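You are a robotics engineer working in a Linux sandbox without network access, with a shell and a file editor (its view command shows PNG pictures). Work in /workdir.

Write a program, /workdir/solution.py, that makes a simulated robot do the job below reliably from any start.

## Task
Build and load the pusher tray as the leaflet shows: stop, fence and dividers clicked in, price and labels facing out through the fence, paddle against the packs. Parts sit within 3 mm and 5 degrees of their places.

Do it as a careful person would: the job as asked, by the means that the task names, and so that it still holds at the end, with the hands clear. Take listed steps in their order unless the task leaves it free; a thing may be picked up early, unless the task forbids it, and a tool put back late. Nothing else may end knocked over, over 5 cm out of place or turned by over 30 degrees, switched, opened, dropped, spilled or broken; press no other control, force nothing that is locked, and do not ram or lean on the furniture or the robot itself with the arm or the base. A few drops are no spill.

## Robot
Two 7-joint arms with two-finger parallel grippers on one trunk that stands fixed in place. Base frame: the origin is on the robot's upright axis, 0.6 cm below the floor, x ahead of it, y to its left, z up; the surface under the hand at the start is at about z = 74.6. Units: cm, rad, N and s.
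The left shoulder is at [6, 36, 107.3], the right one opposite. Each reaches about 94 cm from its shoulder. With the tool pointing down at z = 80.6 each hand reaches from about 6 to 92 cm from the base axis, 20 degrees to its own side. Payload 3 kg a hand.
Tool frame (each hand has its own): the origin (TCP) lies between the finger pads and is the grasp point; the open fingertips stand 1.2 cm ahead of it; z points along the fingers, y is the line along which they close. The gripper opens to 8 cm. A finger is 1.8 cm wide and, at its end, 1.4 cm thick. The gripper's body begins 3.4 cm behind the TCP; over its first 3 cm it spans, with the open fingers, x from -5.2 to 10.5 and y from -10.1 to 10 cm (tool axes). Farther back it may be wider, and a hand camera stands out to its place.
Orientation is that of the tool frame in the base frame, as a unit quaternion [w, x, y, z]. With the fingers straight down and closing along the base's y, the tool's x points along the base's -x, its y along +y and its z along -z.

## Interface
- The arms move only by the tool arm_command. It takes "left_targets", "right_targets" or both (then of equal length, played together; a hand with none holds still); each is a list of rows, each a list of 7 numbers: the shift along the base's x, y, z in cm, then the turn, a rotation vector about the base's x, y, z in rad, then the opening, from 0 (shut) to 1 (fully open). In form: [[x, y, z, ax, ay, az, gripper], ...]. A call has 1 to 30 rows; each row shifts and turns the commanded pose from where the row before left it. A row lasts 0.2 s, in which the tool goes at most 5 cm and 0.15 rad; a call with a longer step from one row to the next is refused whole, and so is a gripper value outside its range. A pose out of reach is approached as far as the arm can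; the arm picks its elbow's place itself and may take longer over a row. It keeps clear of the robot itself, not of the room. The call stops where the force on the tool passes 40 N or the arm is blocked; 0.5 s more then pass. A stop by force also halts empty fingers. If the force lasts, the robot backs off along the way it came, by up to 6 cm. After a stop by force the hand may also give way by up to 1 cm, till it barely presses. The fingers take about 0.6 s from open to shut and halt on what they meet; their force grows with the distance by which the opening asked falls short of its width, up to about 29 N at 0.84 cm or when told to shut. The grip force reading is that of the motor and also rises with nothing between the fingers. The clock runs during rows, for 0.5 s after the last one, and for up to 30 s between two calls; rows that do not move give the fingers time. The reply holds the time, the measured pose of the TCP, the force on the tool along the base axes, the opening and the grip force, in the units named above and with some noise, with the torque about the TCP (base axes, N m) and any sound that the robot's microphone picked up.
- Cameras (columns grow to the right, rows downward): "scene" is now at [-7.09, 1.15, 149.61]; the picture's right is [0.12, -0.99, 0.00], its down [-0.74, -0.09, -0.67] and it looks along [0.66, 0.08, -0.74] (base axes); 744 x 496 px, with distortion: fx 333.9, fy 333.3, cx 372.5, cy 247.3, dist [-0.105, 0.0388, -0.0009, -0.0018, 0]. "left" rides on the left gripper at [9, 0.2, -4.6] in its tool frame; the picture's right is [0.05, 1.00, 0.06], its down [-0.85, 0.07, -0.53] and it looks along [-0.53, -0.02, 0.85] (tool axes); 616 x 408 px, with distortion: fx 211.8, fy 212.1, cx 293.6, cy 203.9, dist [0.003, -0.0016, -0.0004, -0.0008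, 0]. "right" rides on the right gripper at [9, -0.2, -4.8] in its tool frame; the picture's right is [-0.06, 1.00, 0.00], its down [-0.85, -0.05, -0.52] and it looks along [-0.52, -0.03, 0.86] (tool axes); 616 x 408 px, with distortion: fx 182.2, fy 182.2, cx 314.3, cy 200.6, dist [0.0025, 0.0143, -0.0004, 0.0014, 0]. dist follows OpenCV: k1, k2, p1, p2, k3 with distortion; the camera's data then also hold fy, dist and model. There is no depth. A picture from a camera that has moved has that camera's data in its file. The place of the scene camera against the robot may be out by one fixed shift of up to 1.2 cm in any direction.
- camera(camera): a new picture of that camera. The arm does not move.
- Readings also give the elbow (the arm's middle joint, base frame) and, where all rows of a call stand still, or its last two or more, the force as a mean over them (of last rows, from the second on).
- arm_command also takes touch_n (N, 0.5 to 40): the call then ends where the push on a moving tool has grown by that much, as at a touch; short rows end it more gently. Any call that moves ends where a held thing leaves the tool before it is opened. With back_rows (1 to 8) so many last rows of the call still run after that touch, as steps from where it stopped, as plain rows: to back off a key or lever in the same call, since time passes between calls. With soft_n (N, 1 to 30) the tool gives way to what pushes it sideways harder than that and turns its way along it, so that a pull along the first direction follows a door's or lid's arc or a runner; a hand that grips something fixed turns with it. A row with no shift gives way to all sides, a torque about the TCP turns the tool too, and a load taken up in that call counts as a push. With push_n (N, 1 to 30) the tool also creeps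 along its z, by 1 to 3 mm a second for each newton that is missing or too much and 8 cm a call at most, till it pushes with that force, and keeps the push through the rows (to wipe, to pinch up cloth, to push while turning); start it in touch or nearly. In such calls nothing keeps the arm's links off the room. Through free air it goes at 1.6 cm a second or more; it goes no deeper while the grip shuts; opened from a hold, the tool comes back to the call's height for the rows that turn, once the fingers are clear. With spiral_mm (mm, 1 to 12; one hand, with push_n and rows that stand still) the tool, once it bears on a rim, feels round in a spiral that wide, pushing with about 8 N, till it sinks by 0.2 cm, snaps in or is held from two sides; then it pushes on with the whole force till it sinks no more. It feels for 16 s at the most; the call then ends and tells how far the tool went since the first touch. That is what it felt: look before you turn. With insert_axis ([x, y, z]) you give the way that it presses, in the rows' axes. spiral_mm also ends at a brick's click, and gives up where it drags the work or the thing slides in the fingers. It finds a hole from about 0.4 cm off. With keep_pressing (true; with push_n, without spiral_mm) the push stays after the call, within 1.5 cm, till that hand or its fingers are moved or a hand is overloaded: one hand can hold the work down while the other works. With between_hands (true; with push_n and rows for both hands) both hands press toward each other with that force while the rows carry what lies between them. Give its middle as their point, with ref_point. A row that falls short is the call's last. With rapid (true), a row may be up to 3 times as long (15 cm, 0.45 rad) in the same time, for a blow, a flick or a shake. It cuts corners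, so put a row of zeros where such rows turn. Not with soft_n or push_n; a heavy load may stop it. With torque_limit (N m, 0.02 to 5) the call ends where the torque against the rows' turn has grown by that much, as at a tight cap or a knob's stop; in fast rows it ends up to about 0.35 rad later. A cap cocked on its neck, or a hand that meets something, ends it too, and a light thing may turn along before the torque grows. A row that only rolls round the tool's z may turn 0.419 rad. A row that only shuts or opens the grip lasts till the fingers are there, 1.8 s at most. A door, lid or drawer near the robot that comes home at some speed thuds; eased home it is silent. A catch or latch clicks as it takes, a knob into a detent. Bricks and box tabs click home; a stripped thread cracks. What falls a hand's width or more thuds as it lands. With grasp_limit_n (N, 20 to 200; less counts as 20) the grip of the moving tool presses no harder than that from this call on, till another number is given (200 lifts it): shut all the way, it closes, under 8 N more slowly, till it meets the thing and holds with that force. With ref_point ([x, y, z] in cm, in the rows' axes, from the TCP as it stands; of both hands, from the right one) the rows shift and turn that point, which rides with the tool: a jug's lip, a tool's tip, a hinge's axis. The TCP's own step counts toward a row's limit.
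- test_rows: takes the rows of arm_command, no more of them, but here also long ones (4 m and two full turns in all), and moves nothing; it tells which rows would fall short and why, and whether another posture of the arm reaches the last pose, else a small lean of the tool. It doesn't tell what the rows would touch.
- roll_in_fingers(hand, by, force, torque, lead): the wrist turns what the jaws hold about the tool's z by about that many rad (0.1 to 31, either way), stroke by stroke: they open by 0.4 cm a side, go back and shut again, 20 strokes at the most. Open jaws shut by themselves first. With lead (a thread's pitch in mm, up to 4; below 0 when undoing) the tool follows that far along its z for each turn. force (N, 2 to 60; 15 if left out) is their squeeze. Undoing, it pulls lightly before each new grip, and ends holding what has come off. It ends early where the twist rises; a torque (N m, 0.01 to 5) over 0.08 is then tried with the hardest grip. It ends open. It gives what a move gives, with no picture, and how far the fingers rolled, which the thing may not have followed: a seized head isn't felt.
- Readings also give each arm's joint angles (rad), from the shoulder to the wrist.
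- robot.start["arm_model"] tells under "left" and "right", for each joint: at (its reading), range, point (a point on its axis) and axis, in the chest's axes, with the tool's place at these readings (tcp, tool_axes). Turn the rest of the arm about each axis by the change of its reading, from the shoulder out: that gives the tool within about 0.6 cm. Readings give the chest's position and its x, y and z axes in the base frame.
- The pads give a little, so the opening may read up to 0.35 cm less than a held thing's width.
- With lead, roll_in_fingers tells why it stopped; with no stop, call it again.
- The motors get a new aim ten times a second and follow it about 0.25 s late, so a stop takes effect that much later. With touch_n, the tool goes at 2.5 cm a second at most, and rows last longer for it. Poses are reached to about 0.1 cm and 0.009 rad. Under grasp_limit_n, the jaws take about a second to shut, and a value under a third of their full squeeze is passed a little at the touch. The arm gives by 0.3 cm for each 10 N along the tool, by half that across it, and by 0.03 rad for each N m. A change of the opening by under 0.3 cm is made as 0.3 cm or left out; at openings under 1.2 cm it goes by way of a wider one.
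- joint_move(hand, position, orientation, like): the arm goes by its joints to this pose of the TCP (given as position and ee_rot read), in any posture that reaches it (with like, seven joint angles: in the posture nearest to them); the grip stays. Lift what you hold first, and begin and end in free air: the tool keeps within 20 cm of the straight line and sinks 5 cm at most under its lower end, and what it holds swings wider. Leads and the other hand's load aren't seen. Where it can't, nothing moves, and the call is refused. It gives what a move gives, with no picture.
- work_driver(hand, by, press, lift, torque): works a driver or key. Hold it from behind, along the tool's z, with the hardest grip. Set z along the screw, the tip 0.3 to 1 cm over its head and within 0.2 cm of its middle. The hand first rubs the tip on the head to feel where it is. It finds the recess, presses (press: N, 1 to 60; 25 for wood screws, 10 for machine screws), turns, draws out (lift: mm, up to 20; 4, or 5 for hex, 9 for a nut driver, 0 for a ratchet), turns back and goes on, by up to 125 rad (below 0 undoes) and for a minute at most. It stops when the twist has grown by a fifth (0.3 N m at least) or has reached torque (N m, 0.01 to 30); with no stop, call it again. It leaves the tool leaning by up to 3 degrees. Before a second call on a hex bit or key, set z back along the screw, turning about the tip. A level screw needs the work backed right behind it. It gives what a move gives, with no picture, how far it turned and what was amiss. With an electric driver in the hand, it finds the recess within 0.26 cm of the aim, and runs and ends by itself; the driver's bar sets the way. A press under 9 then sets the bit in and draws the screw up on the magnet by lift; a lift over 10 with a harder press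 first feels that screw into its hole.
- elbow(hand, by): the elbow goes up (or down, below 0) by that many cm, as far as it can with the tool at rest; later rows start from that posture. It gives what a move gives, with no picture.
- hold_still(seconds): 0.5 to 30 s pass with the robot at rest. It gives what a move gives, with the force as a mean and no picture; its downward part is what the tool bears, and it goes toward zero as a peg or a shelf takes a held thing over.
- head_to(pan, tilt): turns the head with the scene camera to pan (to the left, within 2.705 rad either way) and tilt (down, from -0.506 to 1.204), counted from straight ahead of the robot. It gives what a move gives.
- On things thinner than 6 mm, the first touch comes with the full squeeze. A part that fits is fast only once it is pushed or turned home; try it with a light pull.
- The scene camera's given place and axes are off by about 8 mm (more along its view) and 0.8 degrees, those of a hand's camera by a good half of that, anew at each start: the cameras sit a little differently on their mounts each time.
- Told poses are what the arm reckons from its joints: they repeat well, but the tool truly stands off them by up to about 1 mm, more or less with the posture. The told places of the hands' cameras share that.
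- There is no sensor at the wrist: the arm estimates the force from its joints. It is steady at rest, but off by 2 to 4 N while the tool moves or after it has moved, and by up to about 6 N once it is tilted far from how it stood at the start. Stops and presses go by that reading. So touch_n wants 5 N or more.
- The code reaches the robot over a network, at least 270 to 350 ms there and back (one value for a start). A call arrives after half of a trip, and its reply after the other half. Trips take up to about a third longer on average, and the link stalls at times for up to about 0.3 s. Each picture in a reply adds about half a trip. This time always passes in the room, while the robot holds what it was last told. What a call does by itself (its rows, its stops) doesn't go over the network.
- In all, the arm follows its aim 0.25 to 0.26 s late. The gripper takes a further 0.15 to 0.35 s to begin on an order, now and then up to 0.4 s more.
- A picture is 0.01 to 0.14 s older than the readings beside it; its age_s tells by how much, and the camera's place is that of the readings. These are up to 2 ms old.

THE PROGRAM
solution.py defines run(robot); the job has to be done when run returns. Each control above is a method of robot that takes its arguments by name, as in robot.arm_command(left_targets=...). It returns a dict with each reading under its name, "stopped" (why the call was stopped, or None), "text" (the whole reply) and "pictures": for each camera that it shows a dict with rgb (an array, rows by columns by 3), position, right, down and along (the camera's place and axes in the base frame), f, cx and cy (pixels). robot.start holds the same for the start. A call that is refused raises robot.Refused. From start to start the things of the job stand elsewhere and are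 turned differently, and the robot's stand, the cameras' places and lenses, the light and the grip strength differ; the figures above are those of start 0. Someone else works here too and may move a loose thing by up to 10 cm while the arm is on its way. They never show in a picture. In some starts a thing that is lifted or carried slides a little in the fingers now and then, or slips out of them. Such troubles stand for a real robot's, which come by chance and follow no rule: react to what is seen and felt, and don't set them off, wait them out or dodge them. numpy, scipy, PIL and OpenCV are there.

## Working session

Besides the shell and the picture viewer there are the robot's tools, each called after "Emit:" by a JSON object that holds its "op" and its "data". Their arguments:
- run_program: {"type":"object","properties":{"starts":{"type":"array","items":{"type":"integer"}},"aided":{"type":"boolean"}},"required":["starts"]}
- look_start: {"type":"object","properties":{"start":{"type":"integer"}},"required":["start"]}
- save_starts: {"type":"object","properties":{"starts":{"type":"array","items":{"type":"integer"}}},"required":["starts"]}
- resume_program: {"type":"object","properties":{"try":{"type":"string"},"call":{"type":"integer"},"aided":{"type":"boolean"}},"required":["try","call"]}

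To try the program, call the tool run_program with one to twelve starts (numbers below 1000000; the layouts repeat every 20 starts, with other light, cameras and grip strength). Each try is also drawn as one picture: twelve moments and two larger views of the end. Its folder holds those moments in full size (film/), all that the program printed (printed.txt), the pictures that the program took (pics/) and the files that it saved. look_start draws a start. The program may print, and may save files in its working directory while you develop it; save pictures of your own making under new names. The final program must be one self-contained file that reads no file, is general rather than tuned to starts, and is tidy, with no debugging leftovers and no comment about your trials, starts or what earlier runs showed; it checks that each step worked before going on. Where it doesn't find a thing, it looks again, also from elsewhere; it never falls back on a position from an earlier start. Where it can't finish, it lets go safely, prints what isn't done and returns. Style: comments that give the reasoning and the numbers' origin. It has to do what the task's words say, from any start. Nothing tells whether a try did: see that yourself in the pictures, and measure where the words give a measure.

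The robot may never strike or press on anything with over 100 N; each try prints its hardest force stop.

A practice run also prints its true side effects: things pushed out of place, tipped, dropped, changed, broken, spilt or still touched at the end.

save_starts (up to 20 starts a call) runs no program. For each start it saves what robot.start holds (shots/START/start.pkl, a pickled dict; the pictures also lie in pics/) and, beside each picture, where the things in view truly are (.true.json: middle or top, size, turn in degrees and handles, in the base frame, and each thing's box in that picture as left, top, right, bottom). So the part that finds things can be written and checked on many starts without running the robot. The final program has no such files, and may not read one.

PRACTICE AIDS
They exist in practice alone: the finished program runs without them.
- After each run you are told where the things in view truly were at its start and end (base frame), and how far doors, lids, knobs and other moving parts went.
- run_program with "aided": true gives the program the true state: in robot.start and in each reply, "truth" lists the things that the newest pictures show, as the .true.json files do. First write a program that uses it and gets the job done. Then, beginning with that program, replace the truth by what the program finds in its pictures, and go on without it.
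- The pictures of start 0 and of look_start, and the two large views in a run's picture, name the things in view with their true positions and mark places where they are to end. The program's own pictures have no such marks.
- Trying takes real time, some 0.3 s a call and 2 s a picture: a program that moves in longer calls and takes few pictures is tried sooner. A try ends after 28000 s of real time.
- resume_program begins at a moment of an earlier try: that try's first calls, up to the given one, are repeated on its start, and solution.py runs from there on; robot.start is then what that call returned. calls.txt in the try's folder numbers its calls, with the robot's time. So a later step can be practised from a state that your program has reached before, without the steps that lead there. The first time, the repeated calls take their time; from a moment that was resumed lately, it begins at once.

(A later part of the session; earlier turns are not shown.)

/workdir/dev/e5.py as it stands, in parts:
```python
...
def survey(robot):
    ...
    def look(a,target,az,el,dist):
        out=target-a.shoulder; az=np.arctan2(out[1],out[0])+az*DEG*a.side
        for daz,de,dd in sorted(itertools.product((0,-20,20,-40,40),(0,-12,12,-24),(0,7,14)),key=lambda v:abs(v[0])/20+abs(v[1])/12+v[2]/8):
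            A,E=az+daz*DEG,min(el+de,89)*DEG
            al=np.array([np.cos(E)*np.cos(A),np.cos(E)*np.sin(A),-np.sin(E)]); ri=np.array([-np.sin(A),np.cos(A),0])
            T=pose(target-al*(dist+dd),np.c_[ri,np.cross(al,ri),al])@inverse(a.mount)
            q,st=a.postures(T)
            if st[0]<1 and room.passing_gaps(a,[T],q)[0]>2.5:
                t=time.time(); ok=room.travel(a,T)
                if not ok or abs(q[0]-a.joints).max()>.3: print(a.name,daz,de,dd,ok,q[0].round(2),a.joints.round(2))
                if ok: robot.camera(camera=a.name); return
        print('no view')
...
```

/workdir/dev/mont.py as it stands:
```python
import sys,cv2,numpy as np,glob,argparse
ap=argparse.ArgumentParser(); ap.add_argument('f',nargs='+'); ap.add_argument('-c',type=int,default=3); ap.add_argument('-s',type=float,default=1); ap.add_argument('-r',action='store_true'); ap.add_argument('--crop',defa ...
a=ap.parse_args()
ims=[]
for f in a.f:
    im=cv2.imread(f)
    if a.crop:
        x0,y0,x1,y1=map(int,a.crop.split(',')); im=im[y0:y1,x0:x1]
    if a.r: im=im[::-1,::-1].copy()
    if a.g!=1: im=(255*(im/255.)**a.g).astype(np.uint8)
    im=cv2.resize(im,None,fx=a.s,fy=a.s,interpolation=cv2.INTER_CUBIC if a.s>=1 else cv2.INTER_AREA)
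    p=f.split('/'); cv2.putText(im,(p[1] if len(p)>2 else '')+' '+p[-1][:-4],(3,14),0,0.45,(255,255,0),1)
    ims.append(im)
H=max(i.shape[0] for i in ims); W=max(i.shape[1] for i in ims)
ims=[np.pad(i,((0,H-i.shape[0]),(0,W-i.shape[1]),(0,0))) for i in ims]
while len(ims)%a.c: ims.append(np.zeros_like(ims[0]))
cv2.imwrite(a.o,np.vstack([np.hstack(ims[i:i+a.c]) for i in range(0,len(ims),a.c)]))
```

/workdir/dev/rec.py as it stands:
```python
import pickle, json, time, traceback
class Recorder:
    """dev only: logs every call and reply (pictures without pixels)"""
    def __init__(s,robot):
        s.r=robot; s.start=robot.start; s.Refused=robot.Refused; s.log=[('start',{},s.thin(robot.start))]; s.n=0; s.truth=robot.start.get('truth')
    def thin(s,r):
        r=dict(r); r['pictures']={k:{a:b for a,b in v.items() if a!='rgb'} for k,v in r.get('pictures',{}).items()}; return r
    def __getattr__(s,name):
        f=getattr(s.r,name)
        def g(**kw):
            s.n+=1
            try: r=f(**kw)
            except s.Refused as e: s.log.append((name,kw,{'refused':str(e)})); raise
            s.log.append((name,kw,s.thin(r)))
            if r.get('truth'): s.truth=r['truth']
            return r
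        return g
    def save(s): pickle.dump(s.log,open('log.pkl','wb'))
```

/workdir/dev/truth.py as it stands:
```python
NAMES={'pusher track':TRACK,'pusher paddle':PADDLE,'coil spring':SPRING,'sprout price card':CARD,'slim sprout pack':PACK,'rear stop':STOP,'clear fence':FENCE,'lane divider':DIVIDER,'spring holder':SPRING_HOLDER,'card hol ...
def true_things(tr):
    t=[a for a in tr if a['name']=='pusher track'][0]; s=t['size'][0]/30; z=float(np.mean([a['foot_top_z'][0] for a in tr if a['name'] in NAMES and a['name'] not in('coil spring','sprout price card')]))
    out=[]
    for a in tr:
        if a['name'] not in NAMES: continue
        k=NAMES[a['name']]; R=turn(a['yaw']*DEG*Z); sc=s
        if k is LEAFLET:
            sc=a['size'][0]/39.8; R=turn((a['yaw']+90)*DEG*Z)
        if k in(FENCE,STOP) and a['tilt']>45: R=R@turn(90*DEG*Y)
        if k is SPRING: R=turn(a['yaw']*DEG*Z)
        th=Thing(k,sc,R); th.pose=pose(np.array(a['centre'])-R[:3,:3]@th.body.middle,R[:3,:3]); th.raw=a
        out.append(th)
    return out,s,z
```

View /workdir/tmp/m.png

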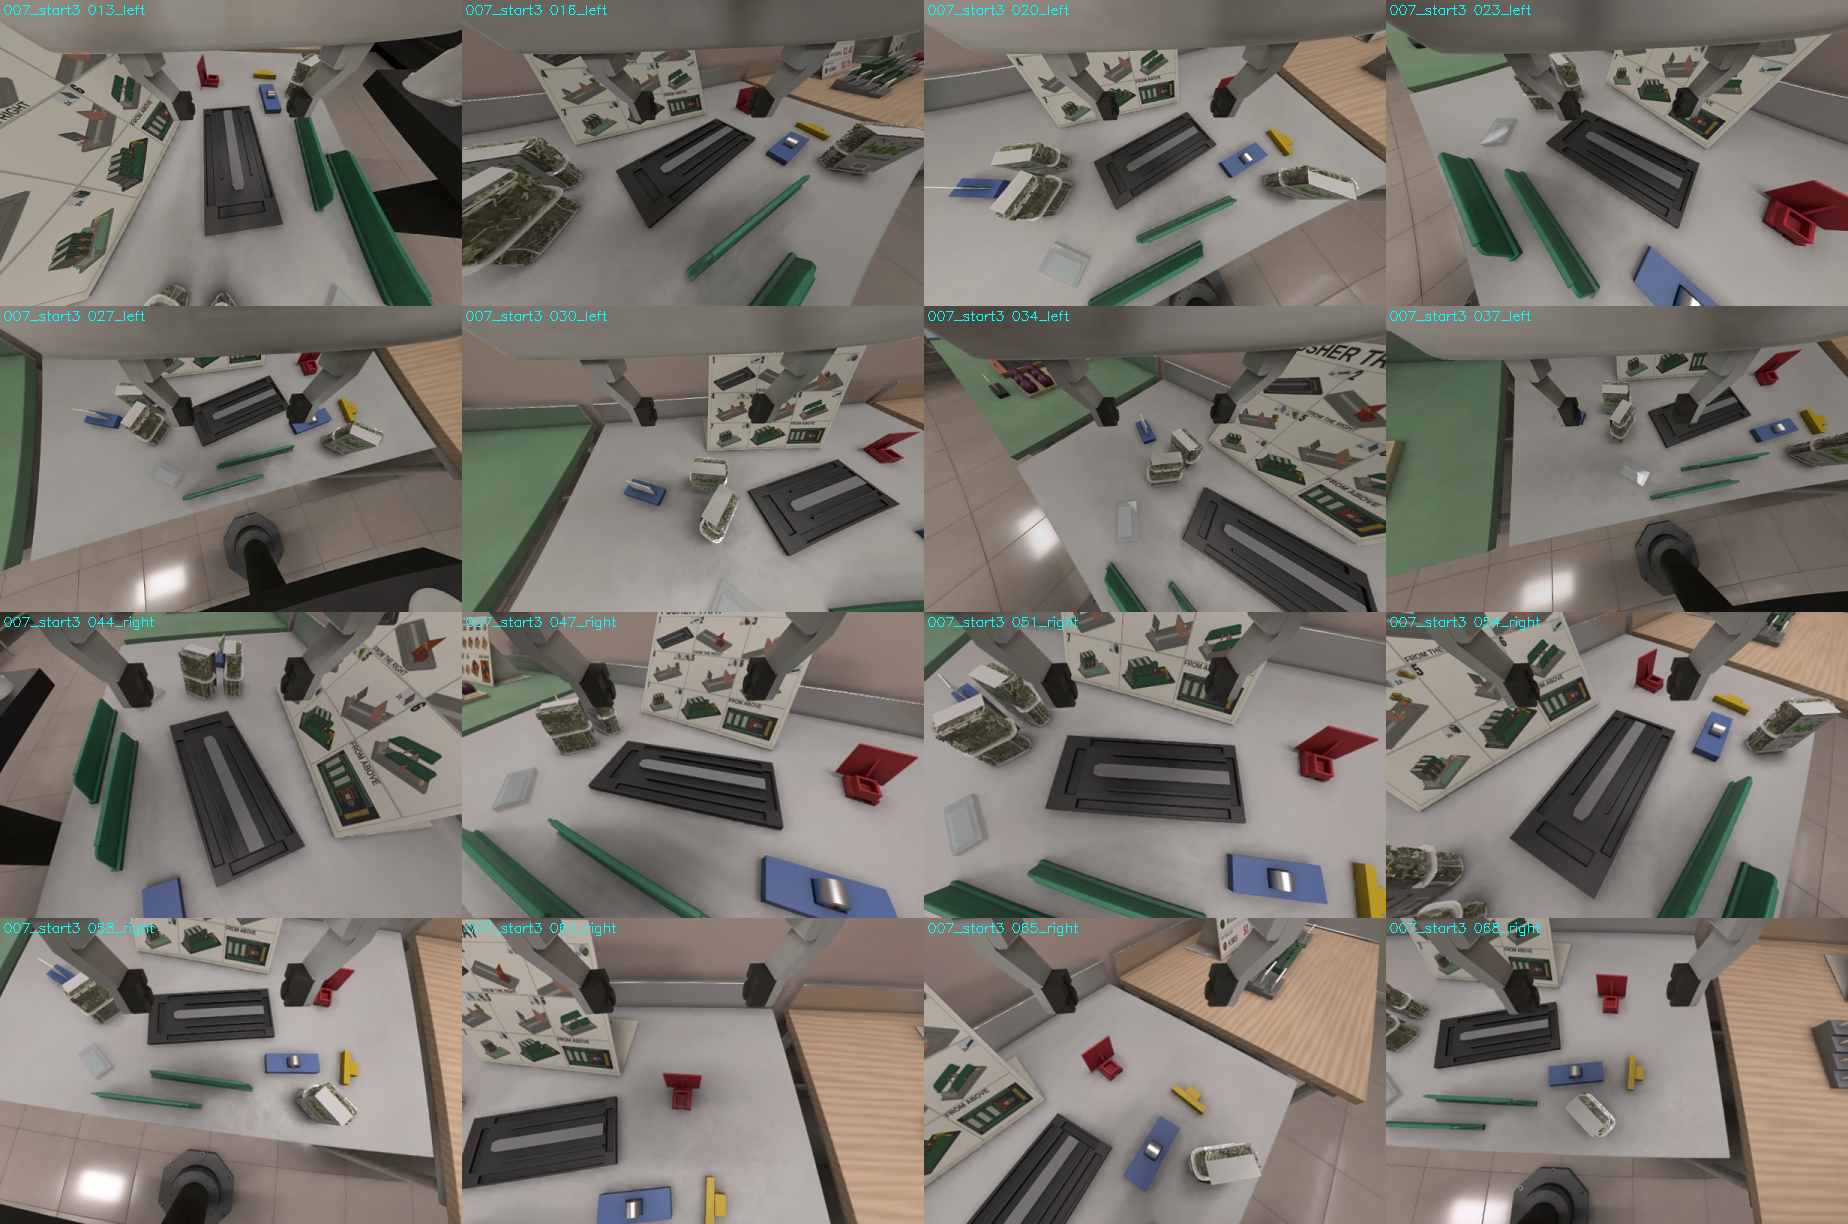

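View /workdir/tmp/m2.png

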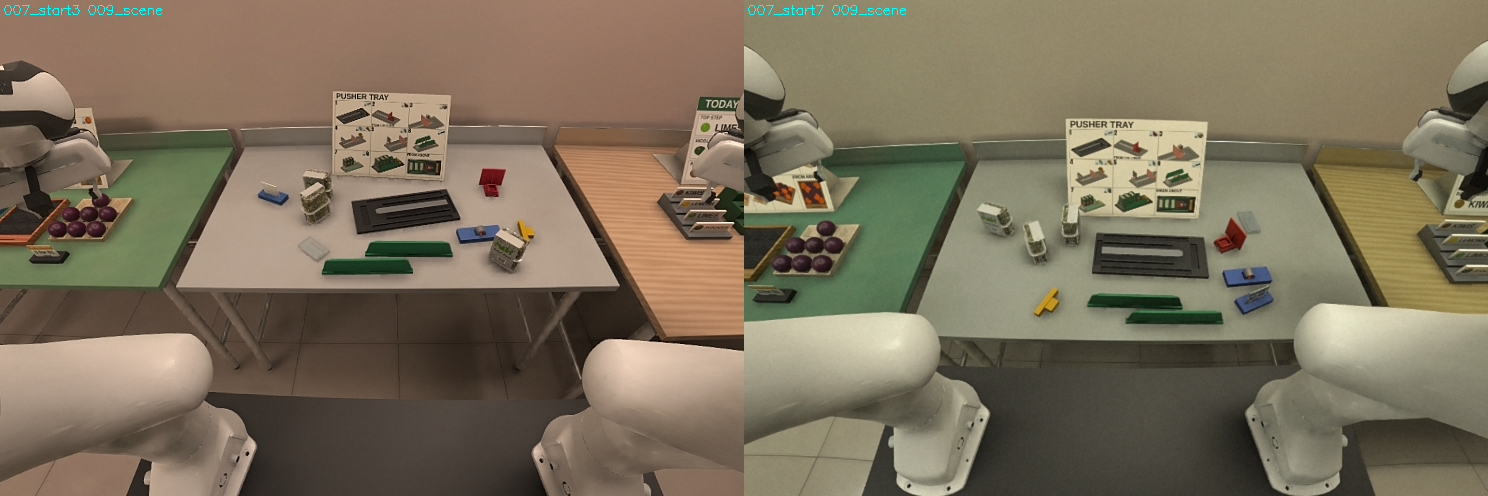

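```bash
cd /workdir && sed -i 's/if not ok or abs(q\[0\]-a.joints).max()>.3/if not ok or abs(q[0]-a.joints).max()>.7/; s/print(room.travel(\(.*\)))$/room.travel(\1)/' dev/e5.py && cat src/*.py dev/truth.py dev/rec.py dev/e5.py > solution.py
```

```text
(no output)
```

Emit:
{"op": "run_program", "data": {"starts": [100,101,102,104,106,108,109,112,113,114,116,117], "aided": true}}

```text
start 100: the program ran to its end; ended at 88 s after 59 calls; force stops 0; side effects: none; picture: runs/008_start100/film.png
truly, at the start (base frame, cm): pusher track middle [60.4, -0.3, 75.6], turned -83.0 degrees; pusher paddle middle [78.4, -19.4, 78.1], turned 46.0 degrees; coil spring middle [63.2, -31.2, 76.6], turned 59.0 degrees; sprout price card middle [75.1, 23.2, 77.6], turned -34.0 degrees; slim sprout pack middle [50.5, -27.5, 79.3], turned 103.0 degrees; slim sprout pack middle [60.1, 25.0, 79.3], turned -77.0 degrees; slim sprout pack middle [45.5, 35.7, 79.3], turned -173.0 degrees; rear stop middle [78.8, -30.3, 75.4], turned -10.0 degrees; clear fence middle [44.3, 22.5, 75.2], turned -92.0 degrees; lane divider middle [44.7, -2.6, 77.3], turned -85.0 degrees; lane divider middle [49.3, -5.3, 77.3], turned -93.0 degrees; spring holder middle [63.2, -31.2, 75.4], turned -121.0 degrees; card holder middle [75.0, 23.1, 75.4], turned -34.0 degrees
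truly, at the end (base frame, cm): pusher track middle [60.4, -0.3, 75.6], turned -83.0 degrees; pusher paddle middle [78.4, -19.4, 78.1], turned 46.0 degrees; coil spring middle [63.2, -31.2, 76.6], turned 59.0 degrees; sprout price card middle [75.1, 23.2, 77.6], turned -34.0 degrees; slim sprout pack middle [50.5, -27.5, 79.3], turned 103.0 degrees; slim sprout pack middle [60.1, 25.0, 79.3], turned -77.0 degrees; slim sprout pack middle [45.5, 35.7, 79.3], turned -173.0 degrees; rear stop middle [78.8, -30.3, 75.4], turned -10.0 degrees; clear fence middle [44.3, 22.5, 75.2], turned -92.0 degrees; lane divider middle [44.7, -2.6, 77.3], turned -85.0 degrees; lane divider middle [49.3, -5.3, 77.3], turned -93.0 degrees; plum middle [36.9, 89.8, 77.6], turned 3.0 degrees; plum middle [43.6, 91.3, 77.6], turned 93.0 degrees

start 101: the program ran to its end; ended at 89 s after 59 calls; force stops 0; side effects: none; picture: runs/008_start101/film.png
truly, at the start (base frame, cm): pusher track middle [44.3, -5.5, 74.1], turned -81.0 degrees; pusher paddle middle [63.8, -25.8, 76.7], turned -41.0 degrees; coil spring middle [41.6, -30.0, 75.1], turned 99.0 degrees; sprout price card middle [44.5, 21.4, 76.2], turned -74.0 degrees; slim sprout pack middle [56.7, 20.3, 77.8], turned 26.0 degrees; slim sprout pack middle [27.0, -22.2, 77.8], turned -92.0 degrees; slim sprout pack middle [54.1, 33.5, 77.8], turned -99.0 degrees; rear stop middle [52.4, -30.6, 73.9], turned 73.0 degrees; clear fence middle [38.5, 20.0, 73.7], turned 10.0 degrees; lane divider middle [27.5, -4.1, 75.8], turned -95.0 degrees; lane divider middle [32.4, -12.5, 75.8], turned -88.0 degrees; leaflet middle [74.7, 6.3, 85.7], turned -97.0 degrees; card holder middle [44.4, 21.3,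 73.9], turned -74.0 degrees; spring holder middle [41.6, -30.0, 73.9], turned -81.0 degrees
truly, at the end (base frame, cm): pusher track middle [44.3, -5.5, 74.1], turned -81.0 degrees; pusher paddle middle [63.8, -25.8, 76.7], turned -41.0 degrees; coil spring middle [41.6, -30.0, 75.1], turned 99.0 degrees; sprout price card middle [44.5, 21.4, 76.2], turned -74.0 degrees; slim sprout pack middle [56.7, 20.3, 77.8], turned 26.0 degrees; slim sprout pack middle [27.0, -22.2, 77.8], turned -92.0 degrees; slim sprout pack middle [54.1, 33.5, 77.8], turned -99.0 degrees; rear stop middle [52.4, -30.6, 73.9], turned 73.0 degrees; clear fence middle [38.5, 20.0, 73.7], turned 10.0 degrees; lane divider middle [27.5, -4.1, 75.8], turned -95.0 degrees; lane divider middle [32.4, -12.5, 75.8], turned -88.0 degrees; plum middle [40.7, 89.7, 76.1], turned -9.0 degrees; plum middle [47.5, 89.7, 76.1], turned 81.0 degrees

start 102: the program ran to its end; ended at 87 s after 59 calls; force stops 0; side effects: none; picture: runs/008_start102/film.png
truly, at the start (base frame, cm): pusher track middle [55.9, -15.8, 74.5], turned -109.0 degrees; pusher paddle middle [74.0, 26.7, 77.0], turned -111.0 degrees; coil spring middle [48.8, -38.5, 75.5], turned 89.0 degrees; sprout price card middle [58.8, -38.3, 76.6], turned 76.0 degrees; slim sprout pack middle [71.8, 5.0, 78.2], turned 64.0 degrees; slim sprout pack middle [54.7, 7.2, 78.2], turned -51.0 degrees; slim sprout pack middle [34.6, -30.8, 78.2], turned 78.0 degrees; rear stop middle [64.3, -46.1, 74.3], turned 111.0 degrees; clear fence middle [44.5, 6.9, 74.1], turned -59.0 degrees; lane divider middle [37.0, -12.0, 76.2], turned -86.0 degrees; lane divider middle [43.4, -15.5, 76.2], turned -108.0 degrees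; spring holder middle [48.8, -38.5, 74.3], turned -91.0 degrees; card holder middle [59.0, -38.4, 74.3], turned 76.0 degrees
truly, at the end (base frame, cm): pusher track middle [55.9, -15.8, 74.5], turned -109.0 degrees; pusher paddle middle [74.0, 26.7, 77.0], turned -111.0 degrees; coil spring middle [48.8, -38.5, 75.5], turned 89.0 degrees; sprout price card middle [58.8, -38.3, 76.6], turned 76.0 degrees; slim sprout pack middle [71.8, 5.0, 78.2], turned 64.0 degrees; slim sprout pack middle [54.7, 7.2, 78.2], turned -51.0 degrees; slim sprout pack middle [34.6, -30.8, 78.2], turned 78.0 degrees; rear stop middle [64.3, -46.1, 74.3], turned 111.0 degrees; clear fence middle [44.5, 6.9, 74.1], turned -59.0 degrees; lane divider middle [37.0, -12.0, 76.2], turned -86.0 degrees; lane divider middle [43.4, -15.5, 76.2], turned -108.0 degrees; plum middle [60.6, 78.1, 76.5], turned -16.0 degrees; spring holder middle [48.8, -38.5, 74.3], turned -91.0 degrees

start 104: the program ran to its end; ended at 89 s after 59 calls; force stops 0; side effects: none; picture: runs/008_start104/film.png
truly, at the start (base frame, cm): pusher track middle [57.0, -1.7, 75.8], turned -113.0 degrees; pusher paddle middle [69.7, 35.4, 78.6], turned 55.0 degrees; coil spring middle [48.3, -28.0, 76.9], turned 88.0 degrees; sprout price card middle [37.5, -23.7, 78.1], turned -110.0 degrees; slim sprout pack middle [74.9, 21.3, 79.8], turned 179.0 degrees; slim sprout pack middle [55.4, 23.2, 79.8], turned -138.0 degrees; slim sprout pack middle [62.2, -24.8, 79.8], turned -67.0 degrees; rear stop middle [48.2, -40.6, 75.6], turned -165.0 degrees; clear fence middle [41.3, 28.2, 75.4], turned 120.0 degrees; lane divider middle [36.8, 3.3, 77.6], turned -94.0 degrees; lane divider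 middle [43.7, 4.2, 77.6], turned -96.0 degrees; spring holder middle [48.3, -28.0, 75.6], turned -92.0 degrees; leaflet middle [81.3, -9.0, 88.6], turned -92.0 degrees; card holder middle [37.4, -23.7, 75.6], turned -110.0 degrees
truly, at the end (base frame, cm): pusher track middle [57.0, -1.7, 75.8], turned -113.0 degrees; pusher paddle middle [69.7, 35.4, 78.6], turned 55.0 degrees; coil spring middle [48.3, -28.0, 76.9], turned 88.0 degrees; sprout price card middle [37.5, -23.7, 78.1], turned -110.0 degrees; slim sprout pack middle [74.9, 21.3, 79.8], turned 179.0 degrees; slim sprout pack middle [55.4, 23.2, 79.8], turned -138.0 degrees; slim sprout pack middle [62.2, -24.8, 79.8], turned -67.0 degrees; rear stop middle [48.2, -40.6, 75.6], turned -165.0 degrees; clear fence middle [41.3, 28.2, 75.4], turned 120.0 degrees; lane divider middle [36.8, 3.3, 77.6], turned -94.0 degrees; lane divider middle [43.7, 4.2, 77.6], turned -96.0 degrees

start 106: the program ran to its end; ended at 86 s after 59 calls; force stops 0; side effects: none; picture: runs/008_start106/film.png
truly, at the start (base frame, cm): pusher track middle [56.0, 1.2, 75.1], turned -81.0 degrees; pusher paddle middle [59.6, -26.7, 77.9], turned 53.0 degrees; coil spring middle [45.4, -30.8, 76.2], turned 90.0 degrees; sprout price card middle [52.7, 25.9, 77.4], turned -92.0 degrees; slim sprout pack middle [60.3, 24.8, 79.1], turned 93.0 degrees; slim sprout pack middle [34.5, -29.5, 79.1], turned -90.0 degrees; slim sprout pack middle [53.0, 39.8, 79.1], turned -60.0 degrees; rear stop middle [59.2, -36.0, 74.9], turned 40.0 degrees; clear fence middle [36.3, 19.7, 74.7], turned 153.0 degrees; lane divider middle [37.0, -9.1, 76.9], turned -95.0 degrees; lane divider middle [43.7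, -0.3, 76.9], turned -85.0 degrees; card holder middle [52.5, 25.9, 74.9], turned -92.0 degrees; leaflet middle [81.0, 5.5, 87.1], turned -93.0 degrees; spring holder middle [45.4, -30.8, 74.9], turned -90.0 degrees
truly, at the end (base frame, cm): pusher track middle [56.0, 1.2, 75.1], turned -81.0 degrees; pusher paddle middle [59.6, -26.7, 77.9], turned 53.0 degrees; coil spring middle [45.4, -30.8, 76.2], turned 90.0 degrees; sprout price card middle [52.7, 25.9, 77.4], turned -92.0 degrees; slim sprout pack middle [60.3, 24.8, 79.1], turned 93.0 degrees; slim sprout pack middle [34.5, -29.5, 79.1], turned -90.0 degrees; slim sprout pack middle [53.0, 39.8, 79.1], turned -60.0 degrees; rear stop middle [59.2, -36.0, 74.9], turned 40.0 degrees; clear fence middle [36.3, 19.7, 74.7], turned 153.0 degrees; lane divider middle [37.0, -9.1, 76.9], turned -95.0 degrees; lane divider middle [43.7, -0.3, 76.9], turned -85.0 degrees

start 108: the program ran to its end; ended at 91 s after 59 calls; force stops 0; side effects: none; picture: runs/008_start108/film.png
truly, at the start (base frame, cm): pusher track middle [51.4, 3.5, 74.0], turned -93.0 degrees; pusher paddle middle [60.3, -15.4, 76.4], turned -35.0 degrees; coil spring middle [50.5, -25.3, 74.9], turned 88.0 degrees; sprout price card middle [39.4, -25.3, 75.9], turned -120.0 degrees; slim sprout pack middle [74.4, 28.4, 77.5], turned 124.0 degrees; slim sprout pack middle [53.6, 25.0, 77.5], turned 88.0 degrees; slim sprout pack middle [60.0, 40.9, 77.5], turned 44.0 degrees; rear stop middle [38.9, 28.1, 73.8], turned 40.0 degrees; clear fence middle [58.1, -42.2, 73.6], turned 41.0 degrees; lane divider middle [34.5, 5.6, 75.6], turned -101.0 degrees; lane divider middle [39.8, 1.1, 75.6], turned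 -83.0 degrees; spring holder middle [50.5, -25.3, 73.8], turned -92.0 degrees; card holder middle [39.2, -25.2, 73.8], turned -120.0 degrees; leaflet middle [82.3, -3.4, 86.7], turned -98.0 degrees
truly, at the end (base frame, cm): pusher track middle [51.4, 3.5, 74.0], turned -93.0 degrees; pusher paddle middle [60.3, -15.4, 76.4], turned -35.0 degrees; coil spring middle [50.5, -25.3, 74.9], turned 88.0 degrees; sprout price card middle [39.4, -25.3, 75.9], turned -120.0 degrees; slim sprout pack middle [74.4, 28.4, 77.5], turned 124.0 degrees; slim sprout pack middle [53.6, 25.0, 77.5], turned 88.0 degrees; slim sprout pack middle [60.0, 40.9, 77.5], turned 44.0 degrees; rear stop middle [38.9, 28.1, 73.8], turned 40.0 degrees; clear fence middle [58.1, -42.2, 73.6], turned 41.0 degrees; lane divider middle [34.5, 5.6, 75.6], turned -101.0 degrees; lane divider middle [39.8, 1.1, 75.6], turned -83.0 degrees

start 109: the program ran to its end; ended at 85 s after 59 calls; force stops 0; side effects: none; picture: runs/008_start109/film.png
truly, at the start (base frame, cm): pusher track middle [55.8, 5.4, 74.5], turned 80.0 degrees; pusher paddle middle [32.6, -15.1, 77.2], turned -15.0 degrees; coil spring middle [43.6, -21.6, 75.5], turned 60.0 degrees; sprout price card middle [63.3, 40.9, 76.7], turned 17.0 degrees; slim sprout pack middle [80.0, 27.8, 78.5], turned -164.0 degrees; slim sprout pack middle [66.5, 28.0, 78.5], turned -90.0 degrees; slim sprout pack middle [57.4, -22.5, 78.5], turned -48.0 degrees; rear stop middle [46.3, 33.4, 74.3], turned -156.0 degrees; clear fence middle [53.8, -35.2, 74.1], turned -131.0 degrees; lane divider middle [35.9, 15.3, 76.3], turned -99.0 degrees; lane divider middle [43.2, 11.3, 76.3], turned -103.0 degrees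; spring holder middle [43.6, -21.6, 74.3], turned -120.0 degrees; leaflet middle [78.6, -7.3, 87.0], turned -100.0 degrees; card holder middle [63.4, 40.8, 74.3], turned 17.0 degrees
truly, at the end (base frame, cm): pusher track middle [55.8, 5.4, 74.5], turned 80.0 degrees; pusher paddle middle [32.6, -15.1, 77.2], turned -15.0 degrees; coil spring middle [43.6, -21.6, 75.5], turned 60.0 degrees; sprout price card middle [63.3, 40.9, 76.7], turned 17.0 degrees; slim sprout pack middle [80.0, 27.8, 78.5], turned -164.0 degrees; slim sprout pack middle [66.5, 28.0, 78.5], turned -90.0 degrees; slim sprout pack middle [57.4, -22.5, 78.5], turned -48.0 degrees; rear stop middle [46.3, 33.4, 74.3], turned -156.0 degrees; clear fence middle [53.8, -35.2, 74.1], turned -131.0 degrees; lane divider middle [35.9, 15.3, 76.3], turned -99.0 degrees; lane divider middle [43.2, 11.3, 76.3], turned -103.0 degrees; lemon name plate middle [38.9, -91.7, 79.1], turned -100.0 degrees; kiwi name plate middle [43.7, -92.6, 80.2], turned -100.0 degrees; lime name plate middle [34.0, -90.9, 78.0], turned -100.0 degrees; avocado name plate middle [29.2, -90.0, 76.9], turned -100.0 degrees

start 112: the program ran to its end; ended at 89 s after 59 calls; force stops 0; side effects: none; picture: runs/008_start112/film.png
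truly, at the start (base frame, cm): pusher track middle [54.5, -18.4, 75.7], turned -91.0 degrees; pusher paddle middle [59.2, -43.0, 78.3], turned -164.0 degrees; coil spring middle [47.5, -44.7, 76.7], turned 80.0 degrees; sprout price card middle [83.2, 9.3, 77.8], turned 171.0 degrees; slim sprout pack middle [59.7, 3.1, 79.4], turned 95.0 degrees; slim sprout pack middle [39.6, -33.7, 79.4], turned 82.0 degrees; slim sprout pack middle [59.4, 16.1, 79.4], turned 125.0 degrees; rear stop middle [41.6, 11.1, 75.5], turned -160.0 degrees; clear fence middle [54.6, -55.8, 75.3], turned -158.0 degrees; lane divider middle [36.3, -11.7, 77.4], turned -87.0 degrees; lane divider middle [40.1, -9.5, 77.4], turned -84.0 degrees; spring holder middle [47.5, -44.7, 75.5], turned -100.0 degrees; card holder middle [83.2, 9.2, 75.5], turned 171.0 degrees; leaflet middle [80.3, -23.8, 88.9], turned -101.0 degrees
truly, at the end (base frame, cm): pusher track middle [54.5, -18.4, 75.7], turned -91.0 degrees; pusher paddle middle [59.2, -43.0, 78.3], turned -164.0 degrees; coil spring middle [47.5, -44.7, 76.7], turned 80.0 degrees; sprout price card middle [83.2, 9.3, 77.8], turned 171.0 degrees; slim sprout pack middle [59.7, 3.1, 79.4], turned 95.0 degrees; slim sprout pack middle [39.6, -33.7, 79.4], turned 82.0 degrees; slim sprout pack middle [59.4, 16.1, 79.4], turned 125.0 degrees; rear stop middle [41.6, 11.1, 75.5], turned -160.0 degrees; clear fence middle [54.6, -55.8, 75.3], turned -158.0 degrees; lane divider middle [36.3, -11.7, 77.4], turned -87.0 degrees; lane divider middle [40.1, -9.5, 77.4], turned -84.0 degrees; spring holder middle [47.5, -44.7, 75.5], turned -100.0 degrees; plum middle [58.1, 76.8, 77.7], turned -16.0 degrees; plum middle [64.9, 76.0, 77.7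], turned 75.0 degrees

start 113: the program ran to its end; ended at 90 s after 59 calls; force stops 0; side effects: none; picture: runs/008_start113/film.png
truly, at the start (base frame, cm): pusher track middle [51.9, -7.4, 74.9], turned -71.0 degrees; pusher paddle middle [60.7, 29.2, 77.4], turned -15.0 degrees; coil spring middle [44.5, -32.1, 75.8], turned 70.0 degrees; sprout price card middle [64.9, 20.6, 76.9], turned 26.0 degrees; slim sprout pack middle [34.9, -38.0, 78.4], turned -91.0 degrees; slim sprout pack middle [54.4, 13.8, 78.4], turned -53.0 degrees; slim sprout pack middle [63.8, -39.3, 78.4], turned -97.0 degrees; rear stop middle [43.8, 21.9, 74.7], turned -109.0 degrees; clear fence middle [41.5, -45.5, 74.5], turned 84.0 degrees; lane divider middle [33.0, -3.8, 76.5], turned -95.0 degrees; lane divider middle [38.9, -13.8, 76.5], turned -81.0 degrees; spring holder middle [44.5, -32.1, 74.7], turned -108.0 degrees; leaflet middle [80.5, -16.0, 86.7], turned -102.0 degrees; card holder middle [64.9, 20.7, 74.7], turned 26.0 degrees
truly, at the end (base frame, cm): pusher track middle [51.9, -7.4, 74.9], turned -71.0 degrees; pusher paddle middle [60.7, 29.2, 77.4], turned -15.0 degrees; coil spring middle [44.5, -32.1, 75.8], turned 70.0 degrees; sprout price card middle [64.9, 20.6, 76.9], turned 26.0 degrees; slim sprout pack middle [34.9, -38.0, 78.4], turned -91.0 degrees; slim sprout pack middle [54.4, 13.8, 78.4], turned -53.0 degrees; slim sprout pack middle [63.8, -39.3, 78.4], turned -97.0 degrees; rear stop middle [43.8, 21.9, 74.7], turned -109.0 degrees; clear fence middle [41.5, -45.5, 74.5], turned 84.0 degrees; lane divider middle [33.0, -3.8, 76.5], turned -95.0 degrees; lane divider middle [38.9, -13.8, 76.5], turned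 -81.0 degrees; plum middle [51.6, 84.2, 77.0], turned -12.0 degrees; plum middle [58.4, 83.8, 77.0], turned 78.0 degrees

start 114: the program ran to its end; ended at 88 s after 59 calls; force stops 0; side effects: none; picture: runs/008_start114/film.png
truly, at the start (base frame, cm): pusher track middle [60.6, 3.8, 75.7], turned -94.0 degrees; pusher paddle middle [66.4, 32.3, 78.4], turned -5.0 degrees; coil spring middle [51.7, -30.4, 76.7], turned 69.0 degrees; sprout price card middle [90.8, 24.9, 77.9], turned 69.0 degrees; slim sprout pack middle [39.9, -21.8, 79.6], turned -85.0 degrees; slim sprout pack middle [67.4, -26.7, 79.6], turned -31.0 degrees; slim sprout pack middle [59.9, 45.9, 79.6], turned -16.0 degrees; rear stop middle [51.2, 33.3, 75.5], turned -141.0 degrees; clear fence middle [58.7, -36.5, 75.3], turned -72.0 degrees; lane divider middle [44.1, 4.8, 77.5], turned -104.0 degrees; lane divider middle [48.3, -1.7, 77.5], turned -98.0 degrees; spring holder middle [51.7, -30.4, 75.5], turned -111.0 degrees; leaflet middle [87.1, -13.2, 88.2], turned -103.0 degrees
truly, at the end (base frame, cm): pusher track middle [60.6, 3.8, 75.7], turned -94.0 degrees; pusher paddle middle [66.4, 32.3, 78.4], turned -5.0 degrees; coil spring middle [51.7, -30.4, 76.7], turned 69.0 degrees; sprout price card middle [90.8, 24.9, 77.9], turned 69.0 degrees; slim sprout pack middle [39.9, -21.8, 79.6], turned -85.0 degrees; slim sprout pack middle [67.4, -26.7, 79.6], turned -31.0 degrees; slim sprout pack middle [59.9, 45.9, 79.6], turned -16.0 degrees; rear stop middle [51.2, 33.3, 75.5], turned -141.0 degrees; clear fence middle [58.7, -36.5, 75.3], turned -72.0 degrees; lane divider middle [44.1, 4.8, 77.5], turned -104.0 degrees; lane divider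 middle [48.3, -1.7, 77.5], turned -98.0 degrees

start 116: the program ran to its end; ended at 86 s after 59 calls; force stops 0; side effects: none; picture: runs/008_start116/film.png
truly, at the start (base frame, cm): pusher track middle [62.3, -0.7, 75.8], turned -62.0 degrees; pusher paddle middle [49.2, -31.1, 78.5], turned 31.0 degrees; coil spring middle [63.9, -35.8, 76.9], turned 94.0 degrees; sprout price card middle [61.5, 22.2, 78.0], turned -9.0 degrees; slim sprout pack middle [80.5, -24.6, 79.6], turned 19.0 degrees; slim sprout pack middle [52.3, 25.9, 79.6], turned -80.0 degrees; slim sprout pack middle [63.5, 45.9, 79.6], turned -139.0 degrees; rear stop middle [41.9, 23.6, 75.7], turned -57.0 degrees; clear fence middle [75.8, -35.5, 75.5], turned -37.0 degrees; lane divider middle [47.0, -13.3, 77.6], turned -90.0 degrees; lane divider middle [52.8, -7.4, 77.6], turned -76.0 degrees; spring holder middle [63.9, -35.8, 75.7], turned -86.0 degrees; leaflet middle [85.4, 8.1, 88.6], turned -76.0 degrees; card holder middle [61.5, 22.1, 75.7], turned -9.0 degrees
truly, at the end (base frame, cm): pusher track middle [62.3, -0.7, 75.8], turned -62.0 degrees; pusher paddle middle [49.2, -31.1, 78.5], turned 31.0 degrees; coil spring middle [63.9, -35.8, 76.9], turned 94.0 degrees; sprout price card middle [61.5, 22.2, 78.0], turned -9.0 degrees; slim sprout pack middle [80.5, -24.6, 79.6], turned 19.0 degrees; slim sprout pack middle [52.3, 25.9, 79.6], turned -80.0 degrees; slim sprout pack middle [63.5, 45.9, 79.6], turned -139.0 degrees; rear stop middle [41.9, 23.6, 75.7], turned -57.0 degrees; clear fence middle [75.8, -35.5, 75.5], turned -37.0 degrees; lane divider middle [47.0, -13.3, 77.6], turned -90.0 degrees; lane divider middle [52.8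, -7.4, 77.6], turned -76.0 degrees; plum middle [34.0, 84.1, 77.9], turned 5.0 degrees; plum middle [40.6, 85.8, 77.9], turned 96.0 degrees; plum middle [38.9, 92.4, 77.9], turned -101.0 degrees

start 117: the program ran to its end; ended at 83 s after 59 calls; force stops 0; side effects: none; picture: runs/008_start117/film.png
truly, at the start (base frame, cm): pusher track middle [73.2, -13.0, 75.1], turned 76.0 degrees; pusher paddle middle [86.7, 16.7, 77.6], turned -80.0 degrees; coil spring middle [59.2, -35.1, 76.0], turned 48.0 degrees; sprout price card middle [50.3, -30.5, 77.1], turned -79.0 degrees; slim sprout pack middle [65.9, -42.2, 78.7], turned -143.0 degrees; slim sprout pack middle [72.6, 12.3, 78.7], turned -96.0 degrees; slim sprout pack middle [78.2, 35.2, 78.7], turned 133.0 degrees; rear stop middle [53.5, -57.7, 74.9], turned -96.0 degrees; clear fence middle [61.5, 9.0, 74.7], turned -21.0 degrees; lane divider middle [52.7, -11.6, 76.7], turned -93.0 degrees; lane divider middle [59.2, -10.4, 76.7], turned -83.0 degrees; card holder middle [50.1, -30.5, 74.9], turned -79.0 degrees; spring holder middle [59.2, -35.1, 74.9], turned -132.0 degrees
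truly, at the end (base frame, cm): pusher track middle [73.2, -13.0, 75.1], turned 76.0 degrees; pusher paddle middle [86.7, 16.7, 77.6], turned -80.0 degrees; coil spring middle [59.2, -35.1, 76.0], turned 48.0 degrees; sprout price card middle [50.3, -30.5, 77.1], turned -79.0 degrees; slim sprout pack middle [65.9, -42.2, 78.7], turned -143.0 degrees; slim sprout pack middle [72.6, 12.3, 78.7], turned -96.0 degrees; slim sprout pack middle [78.2, 35.2, 78.7], turned 133.0 degrees; rear stop middle [53.5, -57.7, 74.9], turned -96.0 degrees; clear fence middle [61.5, 9.0, 74.7], turned -21.0 degrees; lane divider middle [52.7, -11.6, 76.7], turned -93.0 degrees; lane divider middle [59.2, -10.4, 76.7], turned -83.0 degrees
```

```bash
cd /workdir; python dev/mont.py $(for d in runs/00[89]*; do ls $d/pics/*_scene.png | tail -1; done) -c 3 --crop 80,20,680,380 -o tmp/m.png
```

```text
(no output)
```

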